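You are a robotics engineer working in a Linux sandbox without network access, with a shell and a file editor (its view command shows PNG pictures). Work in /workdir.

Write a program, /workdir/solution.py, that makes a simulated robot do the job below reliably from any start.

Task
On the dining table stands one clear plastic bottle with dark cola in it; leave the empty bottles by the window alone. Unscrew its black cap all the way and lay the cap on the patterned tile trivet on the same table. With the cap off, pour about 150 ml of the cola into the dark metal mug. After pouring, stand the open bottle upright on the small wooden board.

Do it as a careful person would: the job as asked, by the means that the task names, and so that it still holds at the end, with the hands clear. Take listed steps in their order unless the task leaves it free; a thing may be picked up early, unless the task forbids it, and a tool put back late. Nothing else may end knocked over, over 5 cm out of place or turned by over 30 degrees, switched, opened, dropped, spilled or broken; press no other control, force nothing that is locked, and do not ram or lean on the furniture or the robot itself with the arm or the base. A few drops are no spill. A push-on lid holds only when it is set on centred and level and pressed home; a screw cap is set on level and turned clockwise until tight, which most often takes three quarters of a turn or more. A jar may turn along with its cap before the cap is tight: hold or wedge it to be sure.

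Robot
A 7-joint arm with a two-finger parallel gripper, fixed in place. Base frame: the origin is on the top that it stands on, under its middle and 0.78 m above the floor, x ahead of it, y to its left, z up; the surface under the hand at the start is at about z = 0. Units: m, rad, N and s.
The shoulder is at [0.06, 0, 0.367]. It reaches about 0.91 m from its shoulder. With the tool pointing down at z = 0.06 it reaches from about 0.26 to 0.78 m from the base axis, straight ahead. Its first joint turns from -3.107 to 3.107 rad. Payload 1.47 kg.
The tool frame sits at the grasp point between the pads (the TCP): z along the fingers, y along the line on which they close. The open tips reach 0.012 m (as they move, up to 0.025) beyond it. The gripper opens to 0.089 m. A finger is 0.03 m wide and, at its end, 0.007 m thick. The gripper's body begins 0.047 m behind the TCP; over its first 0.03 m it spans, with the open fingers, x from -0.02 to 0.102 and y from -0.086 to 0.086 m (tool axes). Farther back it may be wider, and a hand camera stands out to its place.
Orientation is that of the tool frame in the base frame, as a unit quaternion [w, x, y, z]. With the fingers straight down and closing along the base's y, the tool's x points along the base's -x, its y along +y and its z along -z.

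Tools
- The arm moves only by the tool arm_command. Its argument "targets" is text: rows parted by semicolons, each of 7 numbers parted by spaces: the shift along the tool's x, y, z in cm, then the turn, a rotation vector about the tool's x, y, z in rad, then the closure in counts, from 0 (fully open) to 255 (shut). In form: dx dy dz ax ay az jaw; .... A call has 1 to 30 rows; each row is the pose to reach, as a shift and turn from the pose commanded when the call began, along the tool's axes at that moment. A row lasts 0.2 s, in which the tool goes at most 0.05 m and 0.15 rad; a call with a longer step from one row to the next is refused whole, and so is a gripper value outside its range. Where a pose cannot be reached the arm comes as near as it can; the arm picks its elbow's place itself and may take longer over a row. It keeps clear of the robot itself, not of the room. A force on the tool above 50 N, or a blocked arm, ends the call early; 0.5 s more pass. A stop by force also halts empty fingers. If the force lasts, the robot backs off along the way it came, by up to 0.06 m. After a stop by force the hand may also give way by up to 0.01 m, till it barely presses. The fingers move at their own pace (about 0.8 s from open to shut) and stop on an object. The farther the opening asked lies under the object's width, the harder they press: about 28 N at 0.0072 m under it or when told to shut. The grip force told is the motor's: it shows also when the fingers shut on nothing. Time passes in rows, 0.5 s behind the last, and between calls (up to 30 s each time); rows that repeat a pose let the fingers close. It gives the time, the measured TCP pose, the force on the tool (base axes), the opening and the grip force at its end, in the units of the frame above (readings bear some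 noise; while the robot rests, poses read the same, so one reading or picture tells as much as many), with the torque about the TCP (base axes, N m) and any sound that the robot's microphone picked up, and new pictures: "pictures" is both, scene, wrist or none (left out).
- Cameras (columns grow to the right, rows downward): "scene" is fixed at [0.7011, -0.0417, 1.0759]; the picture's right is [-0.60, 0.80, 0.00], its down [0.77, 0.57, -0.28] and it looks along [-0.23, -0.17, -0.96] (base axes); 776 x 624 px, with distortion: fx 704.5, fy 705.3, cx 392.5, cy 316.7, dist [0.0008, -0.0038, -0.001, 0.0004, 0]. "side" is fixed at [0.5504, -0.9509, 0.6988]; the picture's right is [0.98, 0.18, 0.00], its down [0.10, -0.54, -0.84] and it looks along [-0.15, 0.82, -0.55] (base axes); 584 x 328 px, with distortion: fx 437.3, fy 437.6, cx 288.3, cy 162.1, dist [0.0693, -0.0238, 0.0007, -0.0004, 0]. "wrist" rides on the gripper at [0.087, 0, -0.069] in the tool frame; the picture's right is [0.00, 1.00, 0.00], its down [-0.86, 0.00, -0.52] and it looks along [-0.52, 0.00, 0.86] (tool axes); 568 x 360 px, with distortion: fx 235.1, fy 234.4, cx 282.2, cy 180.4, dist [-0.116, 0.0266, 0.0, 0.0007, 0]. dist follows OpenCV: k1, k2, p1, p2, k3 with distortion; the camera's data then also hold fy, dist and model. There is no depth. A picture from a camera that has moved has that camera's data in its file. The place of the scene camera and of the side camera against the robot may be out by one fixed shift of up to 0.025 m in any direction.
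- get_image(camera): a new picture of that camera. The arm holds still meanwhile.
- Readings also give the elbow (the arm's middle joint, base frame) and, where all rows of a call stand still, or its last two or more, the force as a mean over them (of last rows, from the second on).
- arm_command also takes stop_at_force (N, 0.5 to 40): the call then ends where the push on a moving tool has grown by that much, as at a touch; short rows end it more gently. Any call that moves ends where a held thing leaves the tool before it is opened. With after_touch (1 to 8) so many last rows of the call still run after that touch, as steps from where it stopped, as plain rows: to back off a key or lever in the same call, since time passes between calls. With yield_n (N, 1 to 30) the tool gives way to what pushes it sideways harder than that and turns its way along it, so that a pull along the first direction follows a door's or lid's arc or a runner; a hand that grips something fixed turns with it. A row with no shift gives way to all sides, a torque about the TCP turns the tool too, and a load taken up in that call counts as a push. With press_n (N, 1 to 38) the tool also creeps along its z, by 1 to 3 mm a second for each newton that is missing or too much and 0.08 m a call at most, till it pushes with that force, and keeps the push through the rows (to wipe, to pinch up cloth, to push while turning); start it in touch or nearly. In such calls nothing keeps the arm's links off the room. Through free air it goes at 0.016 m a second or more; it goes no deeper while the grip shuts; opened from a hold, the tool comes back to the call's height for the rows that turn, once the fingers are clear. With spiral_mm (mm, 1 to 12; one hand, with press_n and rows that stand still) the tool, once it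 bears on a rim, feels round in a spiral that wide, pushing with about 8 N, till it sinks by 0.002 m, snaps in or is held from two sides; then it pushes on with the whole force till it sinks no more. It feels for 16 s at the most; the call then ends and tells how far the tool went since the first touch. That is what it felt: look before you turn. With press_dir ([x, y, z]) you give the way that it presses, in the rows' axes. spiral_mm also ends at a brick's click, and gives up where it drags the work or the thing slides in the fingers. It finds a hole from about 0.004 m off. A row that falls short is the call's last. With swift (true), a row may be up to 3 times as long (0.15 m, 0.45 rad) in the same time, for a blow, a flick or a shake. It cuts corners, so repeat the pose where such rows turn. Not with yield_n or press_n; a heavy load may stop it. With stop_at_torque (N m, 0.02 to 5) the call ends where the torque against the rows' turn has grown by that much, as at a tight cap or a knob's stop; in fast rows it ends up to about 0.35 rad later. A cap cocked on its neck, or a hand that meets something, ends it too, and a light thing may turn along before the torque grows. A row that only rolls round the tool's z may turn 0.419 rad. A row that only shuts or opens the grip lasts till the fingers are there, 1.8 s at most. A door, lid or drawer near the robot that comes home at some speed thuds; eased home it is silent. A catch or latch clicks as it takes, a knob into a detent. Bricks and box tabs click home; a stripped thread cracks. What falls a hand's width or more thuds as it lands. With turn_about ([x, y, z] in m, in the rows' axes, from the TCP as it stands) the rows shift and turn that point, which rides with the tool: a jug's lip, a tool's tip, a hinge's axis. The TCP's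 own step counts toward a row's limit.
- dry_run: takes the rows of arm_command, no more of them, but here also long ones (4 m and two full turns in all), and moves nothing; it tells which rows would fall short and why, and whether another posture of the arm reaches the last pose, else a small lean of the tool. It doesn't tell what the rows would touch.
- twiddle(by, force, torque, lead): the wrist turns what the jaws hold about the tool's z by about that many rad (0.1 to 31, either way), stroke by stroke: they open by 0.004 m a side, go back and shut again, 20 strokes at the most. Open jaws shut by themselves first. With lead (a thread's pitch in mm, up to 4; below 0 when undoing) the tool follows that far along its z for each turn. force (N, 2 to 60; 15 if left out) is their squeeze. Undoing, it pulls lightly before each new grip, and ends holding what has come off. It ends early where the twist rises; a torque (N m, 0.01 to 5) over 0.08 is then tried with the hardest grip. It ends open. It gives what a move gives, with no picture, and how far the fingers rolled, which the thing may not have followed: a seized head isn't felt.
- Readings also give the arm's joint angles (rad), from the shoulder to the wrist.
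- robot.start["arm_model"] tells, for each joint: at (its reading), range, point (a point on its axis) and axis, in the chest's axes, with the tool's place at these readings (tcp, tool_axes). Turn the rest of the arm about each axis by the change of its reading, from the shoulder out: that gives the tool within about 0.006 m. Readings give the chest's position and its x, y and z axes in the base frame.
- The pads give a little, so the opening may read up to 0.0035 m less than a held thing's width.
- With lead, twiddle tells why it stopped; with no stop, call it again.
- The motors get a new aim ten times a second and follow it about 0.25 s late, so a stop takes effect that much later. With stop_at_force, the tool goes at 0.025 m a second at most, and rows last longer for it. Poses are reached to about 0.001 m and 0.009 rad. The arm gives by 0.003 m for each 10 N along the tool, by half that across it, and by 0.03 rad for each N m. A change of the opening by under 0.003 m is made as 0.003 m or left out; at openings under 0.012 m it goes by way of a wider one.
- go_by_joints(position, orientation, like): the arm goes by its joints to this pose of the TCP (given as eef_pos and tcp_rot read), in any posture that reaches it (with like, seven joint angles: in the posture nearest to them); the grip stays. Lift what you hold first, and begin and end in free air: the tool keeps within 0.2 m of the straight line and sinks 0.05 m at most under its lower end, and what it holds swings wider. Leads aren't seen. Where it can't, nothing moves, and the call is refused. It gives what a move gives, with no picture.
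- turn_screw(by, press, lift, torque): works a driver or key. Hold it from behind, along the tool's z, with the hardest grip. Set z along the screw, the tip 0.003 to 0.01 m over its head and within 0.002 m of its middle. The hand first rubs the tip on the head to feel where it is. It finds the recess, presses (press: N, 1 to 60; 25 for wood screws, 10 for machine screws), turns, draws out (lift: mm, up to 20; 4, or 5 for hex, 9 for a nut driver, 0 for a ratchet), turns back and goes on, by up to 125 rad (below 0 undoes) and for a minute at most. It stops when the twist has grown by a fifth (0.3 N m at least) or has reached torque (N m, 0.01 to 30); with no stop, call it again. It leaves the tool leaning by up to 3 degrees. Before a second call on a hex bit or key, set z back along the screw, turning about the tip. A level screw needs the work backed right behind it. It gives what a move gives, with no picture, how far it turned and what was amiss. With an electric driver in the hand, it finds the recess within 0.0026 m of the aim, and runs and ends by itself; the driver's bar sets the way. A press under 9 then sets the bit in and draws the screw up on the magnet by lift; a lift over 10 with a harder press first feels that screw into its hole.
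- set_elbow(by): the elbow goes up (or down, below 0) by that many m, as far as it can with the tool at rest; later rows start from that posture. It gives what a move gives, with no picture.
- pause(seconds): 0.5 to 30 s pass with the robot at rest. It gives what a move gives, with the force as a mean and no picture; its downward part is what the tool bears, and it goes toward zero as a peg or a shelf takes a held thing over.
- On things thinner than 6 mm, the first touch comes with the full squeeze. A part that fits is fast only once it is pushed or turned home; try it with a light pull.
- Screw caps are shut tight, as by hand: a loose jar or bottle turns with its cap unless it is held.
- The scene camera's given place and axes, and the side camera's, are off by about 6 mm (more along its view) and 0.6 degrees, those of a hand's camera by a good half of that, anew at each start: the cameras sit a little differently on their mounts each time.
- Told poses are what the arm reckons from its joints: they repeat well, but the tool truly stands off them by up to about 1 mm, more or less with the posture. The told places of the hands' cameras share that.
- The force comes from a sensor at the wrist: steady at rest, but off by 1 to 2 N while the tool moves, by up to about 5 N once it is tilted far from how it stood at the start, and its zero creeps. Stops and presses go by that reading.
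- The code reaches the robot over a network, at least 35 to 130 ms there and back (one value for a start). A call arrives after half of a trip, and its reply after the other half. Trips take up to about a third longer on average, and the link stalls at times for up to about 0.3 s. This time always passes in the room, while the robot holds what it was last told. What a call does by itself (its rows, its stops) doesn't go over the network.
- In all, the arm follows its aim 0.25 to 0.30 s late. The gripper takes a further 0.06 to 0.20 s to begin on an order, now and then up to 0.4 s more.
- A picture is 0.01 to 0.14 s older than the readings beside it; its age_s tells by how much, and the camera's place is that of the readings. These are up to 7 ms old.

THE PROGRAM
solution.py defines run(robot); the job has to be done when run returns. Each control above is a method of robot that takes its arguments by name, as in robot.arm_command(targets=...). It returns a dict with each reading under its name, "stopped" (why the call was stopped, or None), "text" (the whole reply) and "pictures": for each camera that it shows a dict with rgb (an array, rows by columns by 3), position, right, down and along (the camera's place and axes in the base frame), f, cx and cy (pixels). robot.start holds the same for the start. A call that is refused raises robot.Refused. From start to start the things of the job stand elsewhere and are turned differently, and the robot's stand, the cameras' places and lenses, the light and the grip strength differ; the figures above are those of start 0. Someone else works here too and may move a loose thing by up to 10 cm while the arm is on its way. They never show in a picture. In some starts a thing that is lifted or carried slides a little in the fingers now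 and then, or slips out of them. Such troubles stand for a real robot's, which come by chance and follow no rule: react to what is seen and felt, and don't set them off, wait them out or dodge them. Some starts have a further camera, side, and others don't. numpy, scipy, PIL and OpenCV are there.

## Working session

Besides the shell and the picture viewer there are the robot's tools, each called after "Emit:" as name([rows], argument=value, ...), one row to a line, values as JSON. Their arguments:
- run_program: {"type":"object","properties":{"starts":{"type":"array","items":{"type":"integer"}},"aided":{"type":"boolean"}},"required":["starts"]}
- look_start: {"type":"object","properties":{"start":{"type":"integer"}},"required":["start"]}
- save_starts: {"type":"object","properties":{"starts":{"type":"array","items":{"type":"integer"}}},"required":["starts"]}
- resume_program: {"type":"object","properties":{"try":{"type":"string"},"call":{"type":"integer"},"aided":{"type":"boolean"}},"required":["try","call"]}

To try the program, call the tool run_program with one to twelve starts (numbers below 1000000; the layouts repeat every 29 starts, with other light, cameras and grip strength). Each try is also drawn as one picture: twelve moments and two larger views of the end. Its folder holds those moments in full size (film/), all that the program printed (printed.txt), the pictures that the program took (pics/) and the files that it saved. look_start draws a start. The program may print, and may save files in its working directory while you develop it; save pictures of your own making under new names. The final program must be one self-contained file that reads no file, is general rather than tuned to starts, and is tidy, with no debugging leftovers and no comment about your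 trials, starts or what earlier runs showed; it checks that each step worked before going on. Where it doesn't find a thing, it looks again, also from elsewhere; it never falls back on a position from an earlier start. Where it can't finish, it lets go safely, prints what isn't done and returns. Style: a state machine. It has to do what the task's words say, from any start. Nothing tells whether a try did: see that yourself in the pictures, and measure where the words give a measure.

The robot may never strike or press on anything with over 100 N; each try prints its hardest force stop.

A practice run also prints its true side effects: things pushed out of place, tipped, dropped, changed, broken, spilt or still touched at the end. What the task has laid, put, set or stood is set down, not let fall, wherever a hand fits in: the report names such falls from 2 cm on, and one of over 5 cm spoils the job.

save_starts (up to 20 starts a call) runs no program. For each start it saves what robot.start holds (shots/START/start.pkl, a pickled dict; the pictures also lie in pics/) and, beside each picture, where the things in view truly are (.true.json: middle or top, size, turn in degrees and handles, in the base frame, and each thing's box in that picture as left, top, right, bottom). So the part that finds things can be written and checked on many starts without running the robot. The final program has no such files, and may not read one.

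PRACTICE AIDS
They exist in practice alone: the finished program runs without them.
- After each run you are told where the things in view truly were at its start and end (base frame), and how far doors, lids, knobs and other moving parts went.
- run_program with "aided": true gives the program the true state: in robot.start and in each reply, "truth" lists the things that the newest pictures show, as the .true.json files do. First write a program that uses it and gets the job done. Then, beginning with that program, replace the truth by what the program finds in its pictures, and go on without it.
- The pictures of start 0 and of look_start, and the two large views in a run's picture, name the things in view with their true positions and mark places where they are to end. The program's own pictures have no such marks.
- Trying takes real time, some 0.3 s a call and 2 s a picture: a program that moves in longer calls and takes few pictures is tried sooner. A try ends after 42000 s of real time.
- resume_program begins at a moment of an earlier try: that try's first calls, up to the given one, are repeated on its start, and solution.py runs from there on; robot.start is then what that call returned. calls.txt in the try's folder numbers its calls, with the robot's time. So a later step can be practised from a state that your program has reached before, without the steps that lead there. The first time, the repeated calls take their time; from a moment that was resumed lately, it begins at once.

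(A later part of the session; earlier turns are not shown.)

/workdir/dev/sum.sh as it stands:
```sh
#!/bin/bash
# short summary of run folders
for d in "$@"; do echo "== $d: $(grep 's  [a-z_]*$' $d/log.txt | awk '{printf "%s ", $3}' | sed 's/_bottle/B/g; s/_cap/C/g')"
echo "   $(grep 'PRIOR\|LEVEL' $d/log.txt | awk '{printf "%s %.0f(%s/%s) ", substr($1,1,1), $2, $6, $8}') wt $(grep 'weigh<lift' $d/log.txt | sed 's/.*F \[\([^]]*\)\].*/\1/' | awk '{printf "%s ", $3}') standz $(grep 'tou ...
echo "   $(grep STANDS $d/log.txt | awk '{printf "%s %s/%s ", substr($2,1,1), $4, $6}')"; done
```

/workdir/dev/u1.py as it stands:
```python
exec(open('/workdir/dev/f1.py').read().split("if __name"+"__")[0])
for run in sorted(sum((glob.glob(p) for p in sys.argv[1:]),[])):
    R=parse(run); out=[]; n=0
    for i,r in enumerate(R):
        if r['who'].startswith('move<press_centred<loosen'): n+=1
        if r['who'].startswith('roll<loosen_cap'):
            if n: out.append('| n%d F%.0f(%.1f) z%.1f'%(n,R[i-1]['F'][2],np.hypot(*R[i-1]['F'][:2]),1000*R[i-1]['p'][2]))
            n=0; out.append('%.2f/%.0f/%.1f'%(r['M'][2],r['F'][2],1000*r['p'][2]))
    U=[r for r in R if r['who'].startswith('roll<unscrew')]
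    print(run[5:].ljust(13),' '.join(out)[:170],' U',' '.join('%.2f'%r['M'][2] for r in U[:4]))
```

Emit:
run_program(starts=[145,146,147,148,152,156,161,169,171,149,150,151])

```text
start 145: the program ran to its end; ended at 222 s after 134 calls; force stops 0; side effects: none; picture: runs/026_start145/film.png
truly, at the start (base frame, m): soda bottle middle [0.58, -0.45, 0.129], turned 0.0 degrees; middle pewter measure middle [0.642, -0.183, 0.075], turned -31.0 degrees; small board middle [0.6, -0.01, 0.006], turned 0.0 degrees; lid middle [0.58, -0.45, 0.245], turned 0.0 degrees
truly, at the end (base frame, m): soda bottle middle [0.597, -0.012, 0.136], turned 37.0 degrees; middle pewter measure middle [0.642, -0.183, 0.075], turned -31.0 degrees; small board middle [0.6, -0.01, 0.006], turned 0.0 degrees
Poured 147 ml by weight, 148 ml by level.
Done, with 148 ml poured.

start 146: the program ran to its end; ended at 207 s after 124 calls; force stops 0; side effects: none; picture: runs/026_start146/film.png
truly, at the start (base frame, m): soda bottle middle [0.693, 0.127, 0.129], turned 45.0 degrees; middle pewter measure middle [0.502, 0.329, 0.075], turned 144.0 degrees; small board middle [0.396, 0.452, 0.006], turned 45.0 degrees; lid middle [0.693, 0.127, 0.245], turned 45.0 degrees
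truly, at the end (base frame, m): soda bottle middle [0.399, 0.454, 0.136], turned 140.0 degrees; middle pewter measure middle [0.502, 0.329, 0.075], turned 144.0 degrees; small board middle [0.396, 0.452, 0.006], turned 45.0 degrees
Poured 150 ml by weight, 151 ml by level.
Done, with 150 ml poured.

start 147: the program ran to its end; ended at 188 s after 116 calls; force stops 0; side effects: none; picture: runs/026_start147/film.png
truly, at the start (base frame, m): soda bottle middle [0.693, 0.127, 0.129], turned 45.0 degrees; middle pewter measure middle [0.51, 0.327, 0.075], turned 85.0 degrees; small board middle [0.396, 0.452, 0.006], turned 45.0 degrees
truly, at the end (base frame, m): soda bottle middle [0.397, 0.446, 0.136], turned 75.0 degrees; middle pewter measure middle [0.51, 0.327, 0.075], turned 85.0 degrees; small board middle [0.396, 0.452, 0.006], turned 45.0 degrees
Poured 150 ml by weight, 156 ml by level.
Done, with 155 ml poured.

start 148: the program ran to its end; ended at 191 s after 112 calls; force stops 0; side effects: none; picture: runs/026_start148/film.png
truly, at the start (base frame, m): soda bottle middle [0.658, 0.163, 0.129], turned 45.0 degrees; middle pewter measure middle [0.417, 0.306, 0.075], turned -39.0 degrees; small board middle [0.361, 0.488, 0.006], turned 45.0 degrees; lid middle [0.658, 0.163, 0.245], turned 45.0 degrees
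truly, at the end (base frame, m): soda bottle middle [0.355, 0.484, 0.136], turned 125.0 degrees; middle pewter measure middle [0.417, 0.306, 0.075], turned -39.0 degrees; small board middle [0.361, 0.488, 0.006], turned 45.0 degrees
Poured 150 ml by weight, 162 ml by level.
Done, with 160 ml poured.

start 152: the program ran to its end; ended at 196 s after 117 calls; force stops 0; side effects: none; picture: runs/026_start152/film.png
truly, at the start (base frame, m): soda bottle middle [0.658, 0.163, 0.129], turned 45.0 degrees; middle pewter measure middle [0.394, 0.304, 0.075], turned 145.0 degrees; small board middle [0.361, 0.488, 0.006], turned 45.0 degrees; lid middle [0.658, 0.163, 0.245], turned 45.0 degrees; tile trivet middle [0.29, 0.106, 0.008], turned 67.0 degrees
truly, at the end (base frame, m): soda bottle middle [0.361, 0.482, 0.136], turned 134.0 degrees; middle pewter measure middle [0.394, 0.304, 0.075], turned 145.0 degrees; small board middle [0.361, 0.488, 0.006], turned 45.0 degrees
Poured 150 ml by weight, 158 ml by level.
Done, with 156 ml poured.

start 156: the program ran to its end; ended at 190 s after 118 calls; force stops 0; side effects: none; picture: runs/026_start156/film.png
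truly, at the start (base frame, m): soda bottle middle [0.693, 0.056, 0.129], turned 45.0 degrees; middle pewter measure middle [0.549, 0.283, 0.075], turned 104.0 degrees; small board middle [0.396, 0.382, 0.006], turned 45.0 degrees; lid middle [0.693, 0.056, 0.245], turned 45.0 degrees; tile trivet middle [0.325, 0.0, 0.008], turned 67.0 degrees
truly, at the end (base frame, m): soda bottle middle [0.396, 0.38, 0.136], turned 114.0 degrees; middle pewter measure middle [0.549, 0.283, 0.075], turned 104.0 degrees; small board middle [0.396, 0.382, 0.006], turned 45.0 degrees
Poured 150 ml by weight, 155 ml by level.
Done, with 154 ml poured.

start 161: the program ran to its end; ended at 187 s after 109 calls; force stops 0; side effects: none; picture: runs/026_start161/film.png
truly, at the start (base frame, m): soda bottle middle [0.658, 0.163, 0.129], turned 45.0 degrees; middle pewter measure middle [0.494, 0.372, 0.075], turned -113.0 degrees; small board middle [0.361, 0.488, 0.006], turned 45.0 degrees; lid middle [0.658, 0.163, 0.245], turned 45.0 degrees; tile trivet middle [0.29, 0.106, 0.008], turned 67.0 degrees
truly, at the end (base frame, m): soda bottle middle [0.359, 0.477, 0.136], turned 124.0 degrees; middle pewter measure middle [0.494, 0.372, 0.075], turned -113.0 degrees; small board middle [0.361, 0.488, 0.006], turned 45.0 degrees
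Poured 149 ml by weight, 152 ml by level.
Done, with 151 ml poured.

start 169: the program ran to its end; ended at 183 s after 111 calls; force stops 0; side effects: none; picture: runs/026_start169/film.png
truly, at the start (base frame, m): soda bottle middle [0.693, 0.127, 0.129], turned 45.0 degrees; middle pewter measure middle [0.474, 0.31, 0.075], turned -157.0 degrees; small board middle [0.396, 0.452, 0.006], turned 45.0 degrees; lid middle [0.693, 0.127, 0.245], turned 45.0 degrees; tile trivet middle [0.325, 0.071, 0.008], turned 67.0 degrees
truly, at the end (base frame, m): soda bottle middle [0.389, 0.451, 0.136], turned 78.0 degrees; middle pewter measure middle [0.474, 0.31, 0.075], turned -157.0 degrees; small board middle [0.396, 0.452, 0.006], turned 45.0 degrees
Poured 148 ml by weight, 149 ml by level.
Done, with 149 ml poured.

start 171: the program ran to its end; ended at 186 s after 115 calls; force stops 0; side effects: none; picture: runs/026_start171/film.png
truly, at the start (base frame, m): soda bottle middle [0.658, 0.163, 0.129], turned 45.0 degrees; middle pewter measure middle [0.519, 0.373, 0.075], turned -137.0 degrees; small board middle [0.361, 0.488, 0.006], turned 45.0 degrees; lid middle [0.658, 0.163, 0.245], turned 45.0 degrees; tile trivet middle [0.29, 0.106, 0.008], turned 67.0 degrees
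truly, at the end (base frame, m): soda bottle middle [0.357, 0.482, 0.136], turned 96.0 degrees; middle pewter measure middle [0.519, 0.373, 0.075], turned -137.0 degrees; small board middle [0.361, 0.488, 0.006], turned 45.0 degrees
Poured 150 ml by weight, 159 ml by level.
Done, with 157 ml poured.

start 149: the program ran to its end; ended at 188 s after 117 calls; force stops 0; side effects: none; picture: runs/026_start149/film.png
truly, at the start (base frame, m): soda bottle middle [0.693, 0.127, 0.129], turned 45.0 degrees; middle pewter measure middle [0.571, 0.358, 0.075], turned 136.0 degrees; small board middle [0.396, 0.452, 0.006], turned 45.0 degrees
truly, at the end (base frame, m): soda bottle middle [0.394, 0.45, 0.136], turned 101.0 degrees; middle pewter measure middle [0.571, 0.358, 0.075], turned 136.0 degrees; small board middle [0.396, 0.452, 0.006], turned 45.0 degrees
Poured 149 ml by weight, 140 ml by level.
Done, with 142 ml poured.

start 150: the program ran to its end; ended at 195 s after 117 calls; force stops 0; side effects: none; picture: runs/026_start150/film.png
truly, at the start (base frame, m): soda bottle middle [0.728, 0.092, 0.129], turned 45.0 degrees; middle pewter measure middle [0.3, 0.274, 0.075], turned 72.0 degrees; small board middle [0.431, 0.417, 0.006], turned 45.0 degrees
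truly, at the end (base frame, m): soda bottle middle [0.43, 0.42, 0.136], turned 175.0 degrees; middle pewter measure middle [0.3, 0.274, 0.075], turned 72.0 degrees; small board middle [0.431, 0.417, 0.006], turned 45.0 degrees
Poured 149 ml by weight, 155 ml by level.
Done, with 154 ml poured.

start 151: the program ran to its end; ended at 192 s after 122 calls; force stops 0; side effects: none; picture: runs/026_start151/film.png
truly, at the start (base frame, m): soda bottle middle [0.693, 0.127, 0.129], turned 45.0 degrees; middle pewter measure middle [0.582, 0.346, 0.075], turned 31.0 degrees; small board middle [0.396, 0.452, 0.006], turned 45.0 degrees; lid middle [0.693, 0.127, 0.245], turned 45.0 degrees
truly, at the end (base frame, m): soda bottle middle [0.397, 0.452, 0.136], turned 95.0 degrees; middle pewter measure middle [0.582, 0.346, 0.075], turned 31.0 degrees; small board middle [0.396, 0.452, 0.006], turned 45.0 degrees
Poured 149 ml by weight, 153 ml by level.
Done, with 153 ml poured.
```

```bash
cd /workdir; bash dev/sum.sh runs/026_*; python3 dev/u1.py 'runs/026_*' 2>&1 | tail -30; ls runs/026_start145/film
```

```text
== runs/026_start145: survey gripC loosenC unscrewC layC back_off survey gripB liftB put_back back_off survey gripB liftB carryB pour carryB standB survey 
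   L 776(0.86/0.50) L 770(0.85/0.53) P 770(/) L 623(0.81/0.27)  wt 0.33 -9.42 -9.45  standz 0.1546 by:Poured  MISS: 
   m 1.00/0.81 m 1.00/0.81 m 1.00/0.81 b 1.00/0.88 m 0.04/0.28 m 0.91/0.87 m 0.03/0.24 b 0.59/0.88 m 0.89/0.80 b 0.07/0.45 
== runs/026_start146: survey gripC loosenC unscrewC layC back_off survey gripB liftB carryB pour carryB look_again carryB standB survey 
   L 684(0.89/0.29) P 684(/) L 534(0.78/0.50)  wt -8.49 -8.38  standz 0.1474 by:Poured  MISS: 
   m 1.00/0.78 m 1.00/0.77 b 1.00/0.87 m 0.81/0.67 m 1.00/0.78 m 0.81/0.64 b 0.25/0.47 m 1.00/0.76 m 1.00/0.77 
== runs/026_start147: survey gripC loosenC unscrewC layC back_off survey gripB liftB carryB pour carryB standB survey 
   L 739(0.91/0.45) P 739(/) L 582(0.92/0.31)  wt -9.3 -9.29  standz 0.1571 by:Poured  MISS: 
   m 0.68/0.81 m 0.95/0.63 b 1.00/0.88 m 0.66/0.85 m 1.00/0.85 m 0.70/0.80 b 0.25/0.89 m 1.00/0.80 b 0.77/0.86 
== runs/026_start148: survey gripC loosenC unscrewC layC back_off survey gripB liftB carryB pour carryB standB survey 
   L 743(0.93/0.52) P 743(/) L 581(0.82/0.32)  wt -9.2 -9.22  standz 0.1473 by:Poured  MISS: 
   m 0.62/0.89 m 0.06/0.54 b 1.00/0.90 m 0.59/0.63 m 0.67/0.85 m 0.56/0.61 b 1.00/0.88 m 1.00/0.77 b 0.79/0.89 
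== runs/026_start149: survey gripC loosenC unscrewC layC back_off survey gripB liftB carryB pour carryB standB survey 
   L 627(0.91/0.29) P 627(/) L 486(0.86/0.26)  wt -8.02 -8.  standz 0.147 by:Poured  MISS: 
   m 1.00/0.88 m 1.00/0.87 b 1.00/0.87 m 0.31/0.81 m 0.90/0.87 m 0.27/0.79 b 0.48/0.84 m 1.00/0.87 b 0.75/0.88 
== runs/026_start150: survey gripC loosenC unscrewC layC back_off survey gripB liftB carryB pour carryB standB look_again carryB standB survey 
   L 584(0.95/0.37) P 584(/) L 429(0.85/0.53)  wt -7.71 -7.65  standz 0.1473 by:Poured  MISS: 
   m 1.00/0.79 m 1.00/0.79 b 1.00/0.88 m 0.07/0.61 m 0.29/0.95 m 0.07/0.61 b 1.00/0.88 m 1.00/0.80 b 0.18/0.70 m 1.00/0.78 m 1.00/0.81 
== runs/026_start151: survey gripC loosenC unscrewC layC back_off survey gripB liftB carryB pour carryB standB survey 
   L 594(0.93/0.29) P 594(/) L 441(0.78/0.49)  wt -7.78 -7.68  standz 0.1494 by:Poured  MISS: 
   m 1.00/0.87 m 1.00/0.86 b 1.00/0.89 m 0.02/0.09 m 0.89/0.87 m 0.03/0.19 b 0.76/0.88 m 1.00/0.86 b 0.67/0.90 
== runs/026_start152: survey gripC loosenC unscrewC layC back_off survey gripB liftB carryB pour carryB standB survey 
   L 713(0.90/0.56) P 713(/) L 555(0.87/0.44)  wt -9.05 -8.97  standz 0.1464 by:Poured  MISS: 
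   m 1.00/0.89 m 0.00/0.00 b 0.54/0.85 m 0.48/0.85 m 0.88/0.89 m 0.48/0.86 b 0.61/0.87 m 1.00/0.88 b 0.75/0.87 
== runs/026_start156: survey gripC loosenC unscrewC layC back_off survey gripB liftB carryB pour carryB standB survey 
   L 700(0.95/0.52) P 700(/) L 545(0.91/0.32)  wt -8.62 -8.68  standz 0.1476 by:Poured  MISS: 
   m 1.00/0.90 m 1.00/0.90 b 1.00/0.89 m 0.00/0.07 m 0.82/0.90 m 0.00/0.10 b 0.75/0.87 m 1.00/0.85 b 0.61/0.90 
== runs/026_start161: survey gripC loosenC unscrewC layC back_off survey gripB liftB carryB pour carryB standB survey 
   L 766(0.85/0.45) P 766(/) L 614(0.91/0.32)  wt -9.6 -9.56  standz 0.1582 by:Poured  MISS: 
   m 1.00/0.76 m 1.00/0.77 b 1.00/0.90 m 0.00/0.00 m 0.64/0.85 m 0.00/0.00 b 0.43/0.89 m 1.00/0.69 b 0.14/0.89 
== runs/026_start169: survey gripC loosenC unscrewC layC back_off survey gripB liftB carryB pour carryB standB survey 
   L 727(0.92/0.47) P 727(/) L 578(0.87/0.38)  wt -9.06 -8.97  standz 0.1585 by:Poured  MISS: 
   m 1.00/0.85 m 1.00/0.83 b 1.00/0.89 m 0.00/0.00 m 0.69/0.87 m 0.00/0.00 b 0.68/0.88 m 1.00/0.85 b 0.31/0.87 
== runs/026_start171: survey gripC loosenC unscrewC layC back_off survey gripB liftB carryB pour carryB standB survey 
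   L 651(0.82/0.30) P 651(/) L 492(0.93/0.34)  wt -8.16 -8.15  standz 0.1547 by:Poured  MISS: 
   m 1.00/0.91 m 1.00/0.89 b 1.00/0.89 m 0.48/0.81 m 0.78/0.92 m 0.52/0.82 b 0.48/0.86 m 1.00/0.89 b 0.77/0.90 
026_start145  | n5 F24(0.3) z256.9 -0.08/25/256.8 -0.09/24/256.8  U -0.01 -0.02 0.00 -0.02
026_start146  | n6 F24(1.3) z257.1 -0.17/25/257.2 -0.05/24/257.3  U -0.02 -0.03 -0.01 -0.01
026_start147  | n6 F25(1.0) z256.4 -0.07/25/256.6 -0.06/24/256.7  U -0.03 -0.04 0.00 0.00
026_start148  | n5 F25(1.5) z257.2 -0.05/25/257.3 -0.08/25/257.4  U -0.05 -0.05 -0.02 -0.01
026_start149  | n10 F26(2.6) z256.5 -0.07/24/256.9 -0.07/24/257.0  U -0.03 -0.01 0.00 0.01
026_start150  | n5 F24(0.7) z256.9 -0.07/25/257.1 -0.07/25/257.1  U -0.05 -0.02 0.00 0.00
026_start151  | n10 F24(2.8) z256.6 -0.13/25/256.7 -0.06/26/256.9  U 0.00 -0.01 -0.02 0.00
026_start152  | n7 F25(1.4) z257.0 -0.05/25/257.2 -0.07/25/257.3  U -0.03 -0.04 -0.01 0.00
026_start156  | n10 F24(3.0) z256.5 -0.16/26/256.7 -0.02/27/256.8  U -0.01 -0.04 0.00 -0.01
026_start161  | n5 F25(1.1) z257.1 -0.07/25/257.5 -0.07/25/257.6  U -0.03 -0.02 -0.01 0.00
026_start169  | n6 F25(0.8) z256.3 -0.07/24/256.6 -0.07/24/256.7  U -0.04 -0.02 -0.01 -0.01
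026_start171  | n6 F24(1.0) z257.0 -0.04/25/257.4 -0.06/25/257.5  U -0.02 -0.01 -0.01 -0.01
00_0s.png
01_22s.png
02_45s.png
03_67s.png
04_91s.png
05_107s.png
06_123s.png
07_140s.png
08_170s.png
09_194s.png
10_209s.png
11_222s.png
```

View /workdir/runs/026_start145/film.png

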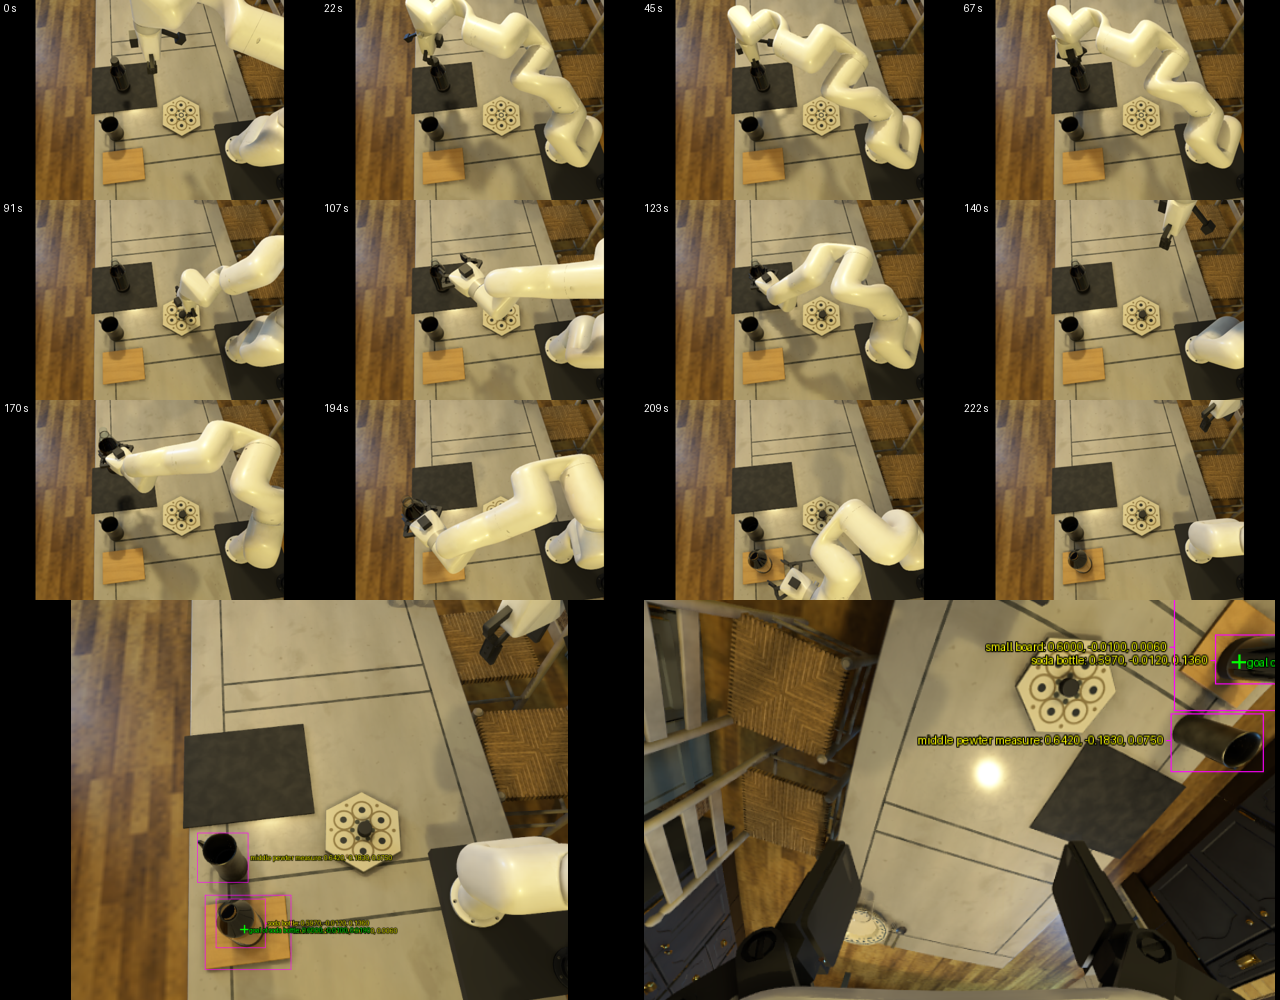

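```bash
cd /workdir; grep -n "s  lift_bottle" -B6 -A10 runs/026_start145/log.txt | cut -c1-230 | head -50; for s in 149 156; do grep -n "s  loosen_cap" -B3 -A24 runs/026_start$s/log.txt | cut -c1-170; done
```

```text
98-   . 111.4 move<grip_bottle [ 0.5339 -0.3707  0.141 ] F [-1.04 -0.64  0.7 ] M [0.12, -0.02, 0.21] w 0.0889 0.0 q [-0.48  0.64 -0.02  2.21 -2.57  1.1  -0.15]  
99-      FOOT 0.97 [ 0.0021  0.003  -0.0003]
100-      LEVEL 776.0060580002794 level 0.1624 score 0.86 second 0.50 spot [ 0.5826 -0.446   0.    ] floor 0.0047 origin [ 0.4899 -0.2976  0.0757]
101-   . 116.4 move<grip_bottle [ 0.5812 -0.4437  0.1402] F [-1.14 -0.64  0.6 ] M [0.12, -0.02, 0.2] w 0.0889 0.1 q [-0.54  0.79 -0.06  1.89 -2.62  0.93 -0.19]  
102-   . 118.0 weigh<tare<grip_bottle [ 0.5812 -0.4433  0.1401] F [-1.29 -0.65  0.67] M [0.12, -0.02, 0.21] w 0.0889 0.0 q [-0.54  0.79 -0.06  1.89 -2.62  0.93 -0.19]  
103-   . 119.8 move<grip<grip_bottle [ 0.5811 -0.4432  0.1402] F [-1.53  0.35  1.09] M [0.34, 0.06, 0.24] w 0.077 28.2 q [-0.54  0.79 -0.06  1.89 -2.62  0.93 -0.19]  
104: 119.8 s  lift_bottle
105-   . 121.9 move<rise<lift_bottle [ 0.5812 -0.4433  0.1551] F [-0.35 -0.39  0.43] M [0.19, 0.01, 0.22] w 0.0767 27.8 q [-0.54  0.75 -0.06  1.91 -2.62  0.92 -0.2 ]  
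106-   . 123.5 weigh<lift_bottle [ 0.5812 -0.4433  0.1551] F [-0.06 -0.36  0.33] M [0.19, 0.01, 0.21] w 0.0767 27.8 q [-0.54  0.75 -0.06  1.91 -2.62  0.92 -0.2 ]  
107- 123.5 s  put_back
108-   . 124.5 move<touch_down<put_back [ 0.5813 -0.4434  0.1551] F [-0.75 -0.09  0.73] M [0.13, -0.06, 0.2] w 0.0767 27.5 q [-0.56  0.75 -0.04  1.91 -2.62  0.92 -0.22] stopped in row 2: the force on the tool changed by as much as
109-   . 125.8 move<touch_down<put_back [ 0.5813 -0.4433  0.1551] F [-0.55  0.01  1.03] M [0.16, -0.06, 0.21] w 0.0767 28.0 q [-0.56  0.75 -0.04  1.91 -2.62  0.92 -0.21] stopped in row 3: the force on the tool changed by as much a
110-   . 127.1 move<touch_down<put_back [ 0.5813 -0.4433  0.1551] F [-0.05 -0.19  0.53] M [0.09, -0.1, 0.19] w 0.0767 27.6 q [-0.56  0.75 -0.04  1.91 -2.62  0.92 -0.21] stopped in row 3: the force on the tool changed by as much as
111- 127.1 s  back_off
112-   . 128.4 move<grip<back_off [ 0.5814 -0.4434  0.1551] F [ 0.18 -0.05  0.07] M [0.13, 0.0, 0.17] w 0.0889 0.0 q [-0.56  0.75 -0.04  1.9  -2.62  0.91 -0.22]  
113-   . 130.2 move<back_off [ 0.5351 -0.3688  0.1742] F [ 0.35 -0.39  0.43] M [0.19, 0.01, 0.22] w 0.0889 0.1 q [-0.47  0.54 -0.03  2.24 -2.55  1.04 -0.19]  
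114-   . 132.7 move<rise<back_off [ 0.5341 -0.369   0.4192] F [ 0.55 -0.39  0.23] M [0.16, 0.01, 0.18] w 0.0889 0.1 q [-0.48 -0.02 -0.09  2.21 -2.26  0.56 -0.71]  
--
141-   . 154.5 move<grip_bottle [ 0.5352 -0.3691  0.1408] F [0.05 0.01 0.13] M [0.15, 0.0, 0.2] w 0.0889 0.2 q [-0.49  0.64 -0.01  2.21 -2.58  1.1  -0.15]  
142-      FOOT 0.96 [-0.0015  0.0039  0.    ]
143-      LEVEL 770.2720230889473 level 0.1612 score 0.85 second 0.53 spot [ 0.5819 -0.4433  0.    ] floor 0.005 origin [ 0.4905 -0.2963  0.0754]
144-   . 159.4 move<grip_bottle [ 0.5821 -0.4431  0.1401] F [0.05 0.11 0.13] M [0.14, 0.01, 0.2] w 0.0889 0.1 q [-0.55  0.79 -0.05  1.89 -2.63  0.93 -0.19]  
145-   . 161.1 weigh<tare<grip_bottle [ 0.5821 -0.4427  0.14  ] F [-0.04  0.15  0.23] M [0.16, 0.01, 0.22] w 0.0889 0.1 q [-0.55  0.79 -0.05  1.89 -2.63  0.93 -0.19]  
146-   . 162.9 move<grip<grip_bottle [ 0.5816 -0.4432  0.1401] F [-1.32  0.14  0.47] M [0.17, 0.05, 0.23] w 0.0767 27.5 q [-0.55  0.79 -0.05  1.89 -2.63  0.93 -0.19]  
147: 162.9 s  lift_bottle
148-   . 165.1 move<rise<lift_bottle [ 0.5826 -0.443   0.155 ] F [-0.21 -0.14 -9.3 ] M [0.19, 0.02, 0.25] w 0.0767 27.9 q [-0.55  0.75 -0.05  1.9  -2.63  0.91 -0.2 ]  
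149-   . 166.7 weigh<lift_bottle [ 0.5825 -0.443   0.155 ] F [-0.18 -0.07 -9.42] M [0.17, 0.01, 0.24] w 0.0767 28.0 q [-0.55  0.75 -0.05  1.9  -2.63  0.91 -0.2 ]  
150-   . 170.0 move<rise<lift_bottle [ 0.5825 -0.442   0.3394] F [ 0.29  0.06 -9.6 ] M [0.15, 0.0, 0.16] w 0.0767 28.0 q [-0.53  0.35 -0.11  1.94 -2.47  0.59 -0.46]  
151-   . 171.6 weigh<lift_bottle [ 0.5825 -0.442   0.3397] F [ 0.23  0.09 -9.45] M [0.17, 0.01, 0.18] w 0.0767 28.2 q [-0.53  0.35 -0.11  1.94 -2.47  0.59 -0.46]  
152- 171.6 s  carry_bottle
153-      STANDS mug sight 1.00 borne 0.81 [-0.002  0.     0.   ] 
154-      STANDS board sight 1.00 borne 0.88 [0. 0. 0.] 
155- 171.6 s  pour
156-   . 176.2 move<pour [ 0.6422 -0.1621  0.3397] F [-0.01 -0.24 -9.2 ] M [0.2, 0.03, 0.23] w 0.0767 27.9 q [-0.12  0.23  0.12  2.15 -1.91  1.03 -0.74]  
157-      STANDS mug sight 0.04 borne 0.28 [-0.006 -0.006  0.   ] 
29-   . 32.9 weigh<tare<sight<grip_cap [0.6932 0.1276 0.3046] F [ 0.04  0.41 -0.12] M [-0.08, -0.01, 0.01] w 0.0888 0.1 q [ 0.52  0.7  -0.52  1.18  0.34  1.34  2.57]  
30-   . 35.5 move<grip_cap [0.6926 0.1281 0.2563] F [-0.04 -0.01  0.22] M [-0.08, 0.01, 0.01] w 0.0888 0.0 q [ 0.53  0.73 -0.5   1.28  0.35  1.22  2.55]  
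31-   . 37.4 move<grip<grip_cap [0.6924 0.1273 0.2567] F [-0.53 -0.44  0.24] M [-0.12, -0.03, 0.02] w 0.0375 27.7 q [ 0.53  0.73 -0.5   1.28  0.35  1.22  2.56]  
32:  37.4 s  loosen_cap
33-   . 38.6 move<press_centred<loosen_cap [0.6964 0.1277 0.2572] F [-3.89 -1.16 16.25] M [-0.1, 0.34, 0.02] w 0.0375 27.9 q [ 0.52  0.74 -0.5   1.27  0.36  1.21  2.55]  
34-   . 39.8 move<press_centred<loosen_cap [0.6947 0.1278 0.257 ] F [-4.26 -1.16 23.87] M [-0.04, 0.28, 0.02] w 0.0375 27.0 q [ 0.53  0.73 -0.5   1.29  0.36  1.2   2.55] 
35-   . 41.0 move<press_centred<loosen_cap [0.694  0.1278 0.257 ] F [-2.74 -0.81 24.24] M [0.17, -0.05, 0.01] w 0.0375 28.1 q [ 0.53  0.73 -0.5   1.29  0.35  1.2   2.55] 
36-   . 42.2 move<press_centred<loosen_cap [0.6937 0.1273 0.2569] F [-2.92 -1.04 25.02] M [0.14, -0.01, 0.03] w 0.0375 27.6 q [ 0.53  0.73 -0.5   1.29  0.35  1.2   2.55] 
37-   . 43.4 move<press_centred<loosen_cap [0.6927 0.127  0.2566] F [-2.58 -1.2  24.43] M [-0.03, -0.2, 0.01] w 0.0375 27.9 q [ 0.53  0.73 -0.5   1.28  0.35  1.22  2.55] 
38-   . 44.6 move<press_centred<loosen_cap [0.6928 0.1271 0.2566] F [-2.69 -1.44 25.24] M [-0.15, -0.2, -0.03] w 0.0375 27.7 q [ 0.53  0.74 -0.5   1.28  0.35  1.22  2.55]
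39-   . 45.8 move<press_centred<loosen_cap [0.6927 0.1271 0.2566] F [ 0.41 -1.77 25.02] M [-0.11, 0.0, 0.01] w 0.0375 27.7 q [ 0.53  0.73 -0.5   1.28  0.35  1.22  2.55]  
40-   . 47.0 move<press_centred<loosen_cap [0.6928 0.1271 0.2566] F [-2.33 -1.82 25.93] M [-0.14, -0.02, 0.02] w 0.0375 27.6 q [ 0.53  0.73 -0.5   1.28  0.35  1.22  2.55]
41-   . 48.3 move<press_centred<loosen_cap [0.6927 0.1271 0.2565] F [ 1.47 -1.42 24.  ] M [-0.13, 0.01, -0.01] w 0.0375 27.8 q [ 0.53  0.73 -0.5   1.28  0.35  1.22  2.55]
42-   . 49.5 move<press_centred<loosen_cap [0.6927 0.127  0.2565] F [-2.08 -1.6  25.89] M [-0.26, 0.05, 0.0] w 0.0375 27.6 q [ 0.53  0.73 -0.5   1.28  0.35  1.21  2.55]  
43-   . 56.1 roll<loosen_cap [0.693  0.1267 0.2569] F [ 0.36 -2.11 24.42] M [0.07, 0.01, -0.07] w 0.0375 27.9 q [ 0.47  0.71 -0.4   1.29  0.28  1.2   2.05]  
44-   . 58.5 roll<loosen_cap [0.6932 0.1268 0.257 ] F [ 0.76 -2.31 24.22] M [0.09, -0.02, -0.07] w 0.0375 28.2 q [ 0.44  0.7  -0.37  1.29  0.26  1.2   1.89]  
45-   . 59.7 move<press_centred<loosen_cap [0.6912 0.1279 0.2576] F [ 4.36 -0.09  8.32] M [0.03, -0.68, -0.01] w 0.0375 27.6 q [ 0.45  0.69 -0.37  1.3   0.25  1.19  1.9 ]
46-   . 60.9 move<press_centred<loosen_cap [0.6927 0.1273 0.2574] F [ 3.88 -0.42  3.47] M [-0.07, -0.78, -0.02] w 0.0375 27.3 q [ 0.45  0.71 -0.37  1.28  0.25  1.2   1.9 
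47-   . 62.1 move<press_centred<loosen_cap [0.6931 0.1271 0.2573] F [ 2.24 -0.56  3.75] M [-0.1, -0.75, -0.03] w 0.0375 27.8 q [ 0.44  0.71 -0.37  1.27  0.26  1.21  1.9 ]
48-   . 63.3 move<press_centred<loosen_cap [0.693  0.1271 0.2573] F [ 1.69 -1.15  3.28] M [-0.24, -0.64, 0.04] w 0.0375 27.7 q [ 0.44  0.71 -0.37  1.27  0.26  1.21  1.9 ]
49-   . 64.5 move<press_centred<loosen_cap [0.6928 0.1272 0.2573] F [ 2.82 -0.95  3.44] M [-0.2, -0.47, 0.01] w 0.0375 27.9 q [ 0.45  0.71 -0.37  1.28  0.26  1.2   1.9 ] 
50-   . 65.7 move<press_centred<loosen_cap [0.6932 0.1275 0.2574] F [ 0.55 -1.3   3.66] M [-0.25, -0.4, -0.02] w 0.0375 27.6 q [ 0.44  0.71 -0.37  1.27  0.26  1.21  1.9 ]
51-  65.7 s  unscrew_cap
52-   . 66.5 move<unscrew_cap [0.6928 0.1272 0.2573] F [ 1.06 -1.61  3.42] M [-0.35, -0.19, 0.02] w 0.0375 27.4 q [ 0.45  0.7  -0.37  1.28  0.26  1.2   1.9 ]  
53-   . 68.3 roll<unscrew_cap [0.6923 0.1287 0.2584] F [0.06 0.19 3.42] M [-0.22, -0.19, -0.03] w 0.0375 27.1 q [ 0.23  0.67 -0.04  1.28  0.03  1.19  0.22]  
54-   . 69.1 move<unscrew_cap [0.6926 0.1284 0.2584] F [-0.54  0.09  4.12] M [-0.26, -0.09, 0.0] w 0.0375 27.6 q [ 0.23  0.68 -0.04  1.28  0.03  1.19  0.21]  
55-   . 70.7 roll<unscrew_cap [0.6929 0.1278 0.2596] F [-0.44 -0.21  4.32] M [-0.14, -0.18, -0.01] w 0.0375 28.0 q [ 0.01  0.69  0.28  1.28 -0.18  1.2  -1.47]  
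56-   . 72.3 move<grip<wind_back<unscrew_cap [0.6926 0.1283 0.2594] F [-0.23 -0.07  0.26] M [-0.04, 0.02, 0.01] w 0.0543 0.0 q [ 0.01  0.69  0.28  1.28 -0.19  1.2  -1.47]
29-   . 30.0 weigh<tare<sight<grip_cap [0.6932 0.0572 0.3054] F [-0.12 -0.1   0.03] M [0.03, -0.03, 0.01] w 0.0888 0.1 q [ 0.42  0.65 -0.5   1.26  0.31  1.3   2.58]  
30-   . 32.7 move<grip_cap [0.6919 0.0567 0.2561] F [-0.08 -0.2  -0.13] M [0.04, -0.04, 0.02] w 0.0888 0.1 q [ 0.43  0.68 -0.49  1.36  0.33  1.18  2.57]  
31-   . 34.9 move<grip<grip_cap [0.6927 0.0566 0.2569] F [-0.11 -0.58  0.24] M [-0.04, 0.0, 0.0] w 0.0376 27.7 q [ 0.43  0.68 -0.49  1.36  0.33  1.18  2.57]  
32:  34.9 s  loosen_cap
33-   . 36.2 move<press_centred<loosen_cap [0.6956 0.0561 0.2569] F [-3.77 -1.13 17.18] M [-0.01, 0.33, 0.01] w 0.0376 27.8 q [ 0.42  0.69 -0.48  1.34  0.33  1.19  2.57] 
34-   . 37.4 move<press_centred<loosen_cap [0.6941 0.0565 0.2565] F [-4.17 -1.26 23.39] M [0.07, 0.21, 0.02] w 0.0376 27.8 q [ 0.43  0.68 -0.49  1.36  0.33  1.17  2.57]  
35-   . 38.7 move<press_centred<loosen_cap [0.6939 0.0564 0.2565] F [-3.18 -1.57 24.39] M [0.12, 0.06, 0.01] w 0.0376 27.9 q [ 0.43  0.68 -0.49  1.36  0.33  1.17  2.57]  
36-   . 39.9 move<press_centred<loosen_cap [0.6933 0.056  0.2566] F [-2.44 -1.57 24.42] M [0.15, -0.07, 0.01] w 0.0376 27.8 q [ 0.43  0.69 -0.49  1.35  0.32  1.18  2.57] 
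37-   . 41.2 move<press_centred<loosen_cap [0.693  0.0559 0.2565] F [-2.64 -2.08 25.02] M [0.1, -0.12, 0.05] w 0.0376 27.2 q [ 0.43  0.69 -0.49  1.35  0.32  1.18  2.57]  
38-   . 42.5 move<press_centred<loosen_cap [0.693  0.0559 0.2566] F [ 1.75 -2.29 23.96] M [0.1, -0.01, -0.04] w 0.0372 28.1 q [ 0.43  0.69 -0.49  1.35  0.32  1.18  2.57] 
39-   . 43.7 move<press_centred<loosen_cap [0.6932 0.0559 0.2566] F [-0.93 -1.9  25.97] M [0.14, 0.02, -0.17] w 0.0372 27.8 q [ 0.43  0.69 -0.49  1.35  0.33  1.19  2.57] 
40-   . 45.0 move<press_centred<loosen_cap [0.6931 0.0559 0.2566] F [ 1.83 -2.01 24.54] M [0.0, 0.03, -0.12] w 0.0372 27.4 q [ 0.42  0.69 -0.49  1.35  0.33  1.19  2.57]  
41-   . 46.2 move<press_centred<loosen_cap [0.6931 0.0559 0.2565] F [-0.26 -1.86 25.14] M [0.08, 0.1, -0.01] w 0.0372 28.1 q [ 0.43  0.69 -0.49  1.35  0.33  1.18  2.57]  
42-   . 47.5 move<press_centred<loosen_cap [0.693  0.0559 0.2565] F [ 2.05 -2.15 24.35] M [0.05, 0.11, 0.0] w 0.0372 27.9 q [ 0.43  0.69 -0.49  1.35  0.33  1.18  2.57]  
43-   . 54.1 roll<loosen_cap [0.6925 0.0594 0.2567] F [ 0.42  1.2  25.57] M [0.1, 0.13, -0.16] w 0.0376 27.6 q [ 0.37  0.66 -0.39  1.36  0.26  1.17  2.08]  
44-   . 56.6 roll<loosen_cap [0.6921 0.0577 0.2568] F [-3.98  2.5  26.77] M [0.08, 0.14, -0.02] w 0.0376 28.1 q [ 0.34  0.66 -0.36  1.36  0.24  1.17  1.91]  
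45-   . 58.0 move<press_centred<loosen_cap [0.6899 0.0567 0.2572] F [3.32 2.3  7.68] M [0.26, -0.41, -0.02] w 0.0376 27.8 q [ 0.35  0.65 -0.36  1.37  0.23  1.16  1.91]  
46-   . 59.3 move<press_centred<loosen_cap [0.6915 0.0573 0.2569] F [2.   1.99 4.11] M [0.05, -0.47, 0.06] w 0.0376 28.0 q [ 0.35  0.66 -0.36  1.36  0.23  1.17  1.91]  
47-   . 60.5 move<press_centred<loosen_cap [0.6922 0.057  0.2571] F [1.18 1.   2.78] M [0.04, -0.48, 0.04] w 0.0376 26.9 q [ 0.34  0.66 -0.36  1.35  0.23  1.17  1.91]  
48-   . 61.8 move<press_centred<loosen_cap [0.6923 0.0557 0.2571] F [0.71 0.46 3.42] M [-0.11, -0.33, 0.03] w 0.0376 27.8 q [ 0.34  0.66 -0.36  1.35  0.24  1.17  1.9 ]  
49-  61.8 s  unscrew_cap
50-   . 62.6 move<unscrew_cap [0.6927 0.0567 0.2572] F [0.72 0.4  2.97] M [-0.19, -0.33, 0.02] w 0.0376 27.1 q [ 0.34  0.66 -0.36  1.35  0.23  1.18  1.91]  
51-   . 64.4 roll<unscrew_cap [0.6927 0.0561 0.258 ] F [-0.08 -0.1   2.97] M [0.19, -0.2, -0.01] w 0.0376 27.8 q [ 0.11  0.63 -0.04  1.36  0.03  1.16  0.22]  
52-   . 65.2 move<unscrew_cap [0.6927 0.0563 0.258 ] F [0.02 0.1  2.87] M [0.22, -0.22, 0.0] w 0.0376 27.8 q [ 0.11  0.63 -0.04  1.36  0.03  1.16  0.22]  
53-   . 66.9 roll<unscrew_cap [0.6922 0.0572 0.2591] F [ 1.42 -0.2   3.77] M [-0.01, 0.19, -0.04] w 0.0376 27.4 q [-0.1   0.65  0.28  1.35 -0.18  1.18 -1.46]  
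54-   . 68.6 move<grip<wind_back<unscrew_cap [0.6923 0.0573 0.259 ] F [ 0.52  0.01 -0.04] M [-0.01, 0.02, 0.0] w 0.0543 0.0 q [-0.1   0.65  0.28  1.35 -0.18  1.18 -1.46] 
55-   . 70.5 roll<wind_back<unscrew_cap [0.6917 0.0564 0.2565] F [ 0.22  0.2  -0.13] M [-0.02, 0.02, 0.0] w 0.0543 0.1 q [ 0.14  0.63 -0.08  1.36  0.05  1.16  0.44]  
56-   . 72.3 roll<wind_back<unscrew_cap [0.6913 0.0565 0.2557] F [-0.08 -0.3  -0.33] M [0.06, -0.03, 0.0] w 0.0543 0.1 q [ 0.39  0.68 -0.43  1.35  0.28  1.18  2.35]  
```

Emit:
run_program(starts=[153,154,155,157,158,159,160,162,163,164,165,166])

```text
start 153: the program ran to its end; ended at 200 s after 116 calls; force stops 0; side effects: none; picture: runs/027_start153/film.png
truly, at the start (base frame, m): soda bottle middle [0.693, 0.127, 0.129], turned 45.0 degrees; middle pewter measure middle [0.531, 0.367, 0.075], turned -180.0 degrees; small board middle [0.396, 0.452, 0.006], turned 45.0 degrees; lid middle [0.693, 0.127, 0.245], turned 45.0 degrees; tile trivet middle [0.325, 0.071, 0.008], turned 67.0 degrees
truly, at the end (base frame, m): soda bottle middle [0.398, 0.45, 0.136], turned 89.0 degrees; middle pewter measure middle [0.531, 0.367, 0.075], turned -180.0 degrees; small board middle [0.396, 0.452, 0.006], turned 45.0 degrees
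Poured 149 ml by weight, 158 ml by level.
Done, with 156 ml poured.

start 154: the program ran to its end; ended at 197 s after 117 calls; force stops 0; side effects: none; picture: runs/027_start154/film.png
truly, at the start (base frame, m): soda bottle middle [0.728, 0.092, 0.129], turned 45.0 degrees; middle pewter measure middle [0.292, 0.265, 0.075], turned 24.0 degrees; small board middle [0.431, 0.417, 0.006], turned 45.0 degrees; lid middle [0.728, 0.092, 0.245], turned 45.0 degrees; tile trivet middle [0.361, 0.035, 0.008], turned 67.0 degrees
truly, at the end (base frame, m): soda bottle middle [0.424, 0.414, 0.136], turned 77.0 degrees; middle pewter measure middle [0.292, 0.265, 0.075], turned 24.0 degrees; small board middle [0.431, 0.417, 0.006], turned 45.0 degrees
Poured 149 ml by weight, 161 ml by level.
Done, with 158 ml poured.

start 155: the program ran to its end; ended at 183 s after 112 calls; force stops 0; side effects: none; picture: runs/027_start155/film.png
truly, at the start (base frame, m): soda bottle middle [0.693, 0.127, 0.129], turned 45.0 degrees; middle pewter measure middle [0.613, 0.376, 0.075], turned -65.0 degrees; small board middle [0.396, 0.452, 0.006], turned 45.0 degrees; lid middle [0.693, 0.127, 0.245], turned 45.0 degrees; tile trivet middle [0.325, 0.071, 0.008], turned 67.0 degrees
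truly, at the end (base frame, m): soda bottle middle [0.397, 0.453, 0.136], turned 106.0 degrees; middle pewter measure middle [0.613, 0.376, 0.075], turned -65.0 degrees; small board middle [0.396, 0.452, 0.006], turned 45.0 degrees
Poured 150 ml by weight, 142 ml by level.
Done, with 143 ml poured.

start 157: the program ran to its end; ended at 192 s after 116 calls; force stops 0; side effects: none; picture: runs/027_start157/film.png
truly, at the start (base frame, m): soda bottle middle [0.658, 0.163, 0.129], turned 45.0 degrees; middle pewter measure middle [0.541, 0.43, 0.075], turned -24.0 degrees; small board middle [0.361, 0.488, 0.006], turned 45.0 degrees; lid middle [0.658, 0.163, 0.245], turned 45.0 degrees
truly, at the end (base frame, m): soda bottle middle [0.365, 0.485, 0.136], turned -117.0 degrees; middle pewter measure middle [0.541, 0.43, 0.075], turned -24.0 degrees; small board middle [0.361, 0.488, 0.006], turned 45.0 degrees
Poured 150 ml by weight, 161 ml by level.
Done, with 158 ml poured.

start 158: the program ran to its end; ended at 237 s after 138 calls; force stops 0; side effects: none; picture: runs/027_start158/film.png
truly, at the start (base frame, m): soda bottle middle [0.658, 0.163, 0.129], turned 45.0 degrees; middle pewter measure middle [0.245, 0.356, 0.075], turned -144.0 degrees; small board middle [0.361, 0.488, 0.006], turned 45.0 degrees; lid middle [0.658, 0.163, 0.245], turned 45.0 degrees
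truly, at the end (base frame, m): soda bottle middle [0.378, 0.499, 0.136], turned 147.0 degrees; middle pewter measure middle [0.245, 0.356, 0.075], turned -144.0 degrees; small board middle [0.361, 0.488, 0.006], turned 45.0 degrees
Poured 150 ml by weight, 163 ml by level.
Done, with 161 ml poured.

start 159: the program ran to its end; ended at 192 s after 110 calls; force stops 0; side effects: none; picture: runs/027_start159/film.png
truly, at the start (base frame, m): soda bottle middle [0.658, 0.163, 0.129], turned 45.0 degrees; middle pewter measure middle [0.506, 0.4, 0.075], turned 71.0 degrees; small board middle [0.361, 0.488, 0.006], turned 45.0 degrees; lid middle [0.658, 0.163, 0.245], turned 45.0 degrees
truly, at the end (base frame, m): soda bottle middle [0.358, 0.491, 0.136], turned 106.0 degrees; middle pewter measure middle [0.506, 0.4, 0.075], turned 71.0 degrees; small board middle [0.361, 0.488, 0.006], turned 45.0 degrees
Poured 149 ml by weight, 140 ml by level.
Done, with 142 ml poured.

start 160: the program ran to its end; ended at 193 s after 114 calls; force stops 0; side effects: none; picture: runs/027_start160/film.png
truly, at the start (base frame, m): soda bottle middle [0.693, 0.127, 0.129], turned 45.0 degrees; middle pewter measure middle [0.562, 0.388, 0.075], turned -26.0 degrees; small board middle [0.396, 0.452, 0.006], turned 45.0 degrees; lid middle [0.693, 0.127, 0.245], turned 45.0 degrees
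truly, at the end (base frame, m): soda bottle middle [0.392, 0.446, 0.136], turned 103.0 degrees; middle pewter measure middle [0.562, 0.388, 0.075], turned -26.0 degrees; small board middle [0.396, 0.452, 0.006], turned 45.0 degrees
Poured 152 ml by weight, 159 ml by level.
Done, with 158 ml poured.

start 162: the program ran to its end; ended at 194 s after 113 calls; force stops 0; side effects: none; picture: runs/027_start162/film.png
truly, at the start (base frame, m): soda bottle middle [0.693, 0.127, 0.129], turned 45.0 degrees; middle pewter measure middle [0.54, 0.387, 0.075], turned -109.0 degrees; small board middle [0.396, 0.452, 0.006], turned 45.0 degrees; lid middle [0.693, 0.127, 0.245], turned 45.0 degrees
truly, at the end (base frame, m): soda bottle middle [0.39, 0.452, 0.136], turned 97.0 degrees; middle pewter measure middle [0.54, 0.387, 0.075], turned -109.0 degrees; small board middle [0.396, 0.452, 0.006], turned 45.0 degrees
Poured 150 ml by weight, 152 ml by level.
Done, with 152 ml poured.

start 163: the program ran to its end; ended at 246 s after 149 calls; force stops 0; side effects: none; picture: runs/027_start163/film.png
truly, at the start (base frame, m): soda bottle middle [0.728, 0.092, 0.129], turned 45.0 degrees; middle pewter measure middle [0.622, 0.372, 0.075], turned -71.0 degrees; small board middle [0.431, 0.417, 0.006], turned 45.0 degrees; lid middle [0.728, 0.092, 0.245], turned 45.0 degrees; tile trivet middle [0.361, 0.035, 0.008], turned 67.0 degrees
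truly, at the end (base frame, m): soda bottle middle [0.431, 0.405, 0.136], turned 84.0 degrees; middle pewter measure middle [0.622, 0.372, 0.075], turned -71.0 degrees; small board middle [0.431, 0.417, 0.006], turned 45.0 degrees
Poured 150 ml by weight, 143 ml by level.
Done, with 145 ml poured.

start 164: the program ran to its end; ended at 229 s after 140 calls; force stops 0; side effects: none; picture: runs/027_start164/film.png
truly, at the start (base frame, m): soda bottle middle [0.728, 0.092, 0.129], turned 45.0 degrees; middle pewter measure middle [0.646, 0.32, 0.075], turned -168.0 degrees; small board middle [0.431, 0.417, 0.006], turned 45.0 degrees
truly, at the end (base frame, m): soda bottle middle [0.43, 0.42, 0.136], turned 102.0 degrees; middle pewter measure middle [0.646, 0.32, 0.075], turned -168.0 degrees; small board middle [0.431, 0.417, 0.006], turned 45.0 degrees
Poured 150 ml by weight, 156 ml by level.
Done, with 155 ml poured.

start 165: the program ran to its end; ended at 200 s after 116 calls; force stops 0; side effects: none; picture: runs/027_start165/film.png
truly, at the start (base frame, m): soda bottle middle [0.693, 0.127, 0.129], turned 45.0 degrees; middle pewter measure middle [0.49, 0.269, 0.075], turned -145.0 degrees; small board middle [0.396, 0.452, 0.006], turned 45.0 degrees; lid middle [0.693, 0.127, 0.245], turned 45.0 degrees; tile trivet middle [0.325, 0.071, 0.008], turned 67.0 degrees
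truly, at the end (base frame, m): soda bottle middle [0.384, 0.461, 0.136], turned 77.0 degrees; middle pewter measure middle [0.49, 0.269, 0.075], turned -145.0 degrees; small board middle [0.396, 0.452, 0.006], turned 45.0 degrees
Poured 152 ml by weight, 149 ml by level.
Done, with 150 ml poured.

start 166: the program ran to its end; ended at 197 s after 122 calls; force stops 0; side effects: none; picture: runs/027_start166/film.png
truly, at the start (base frame, m): soda bottle middle [0.658, 0.163, 0.129], turned 45.0 degrees; middle pewter measure middle [0.19, 0.341, 0.075], turned 78.0 degrees; small board middle [0.361, 0.488, 0.006], turned 45.0 degrees
truly, at the end (base frame, m): soda bottle middle [0.362, 0.486, 0.136], turned 111.0 degrees; middle pewter measure middle [0.19, 0.341, 0.075], turned 78.0 degrees; small board middle [0.361, 0.488, 0.006], turned 45.0 degrees
Poured 149 ml by weight, 162 ml by level.
Done, with 159 ml poured.
```

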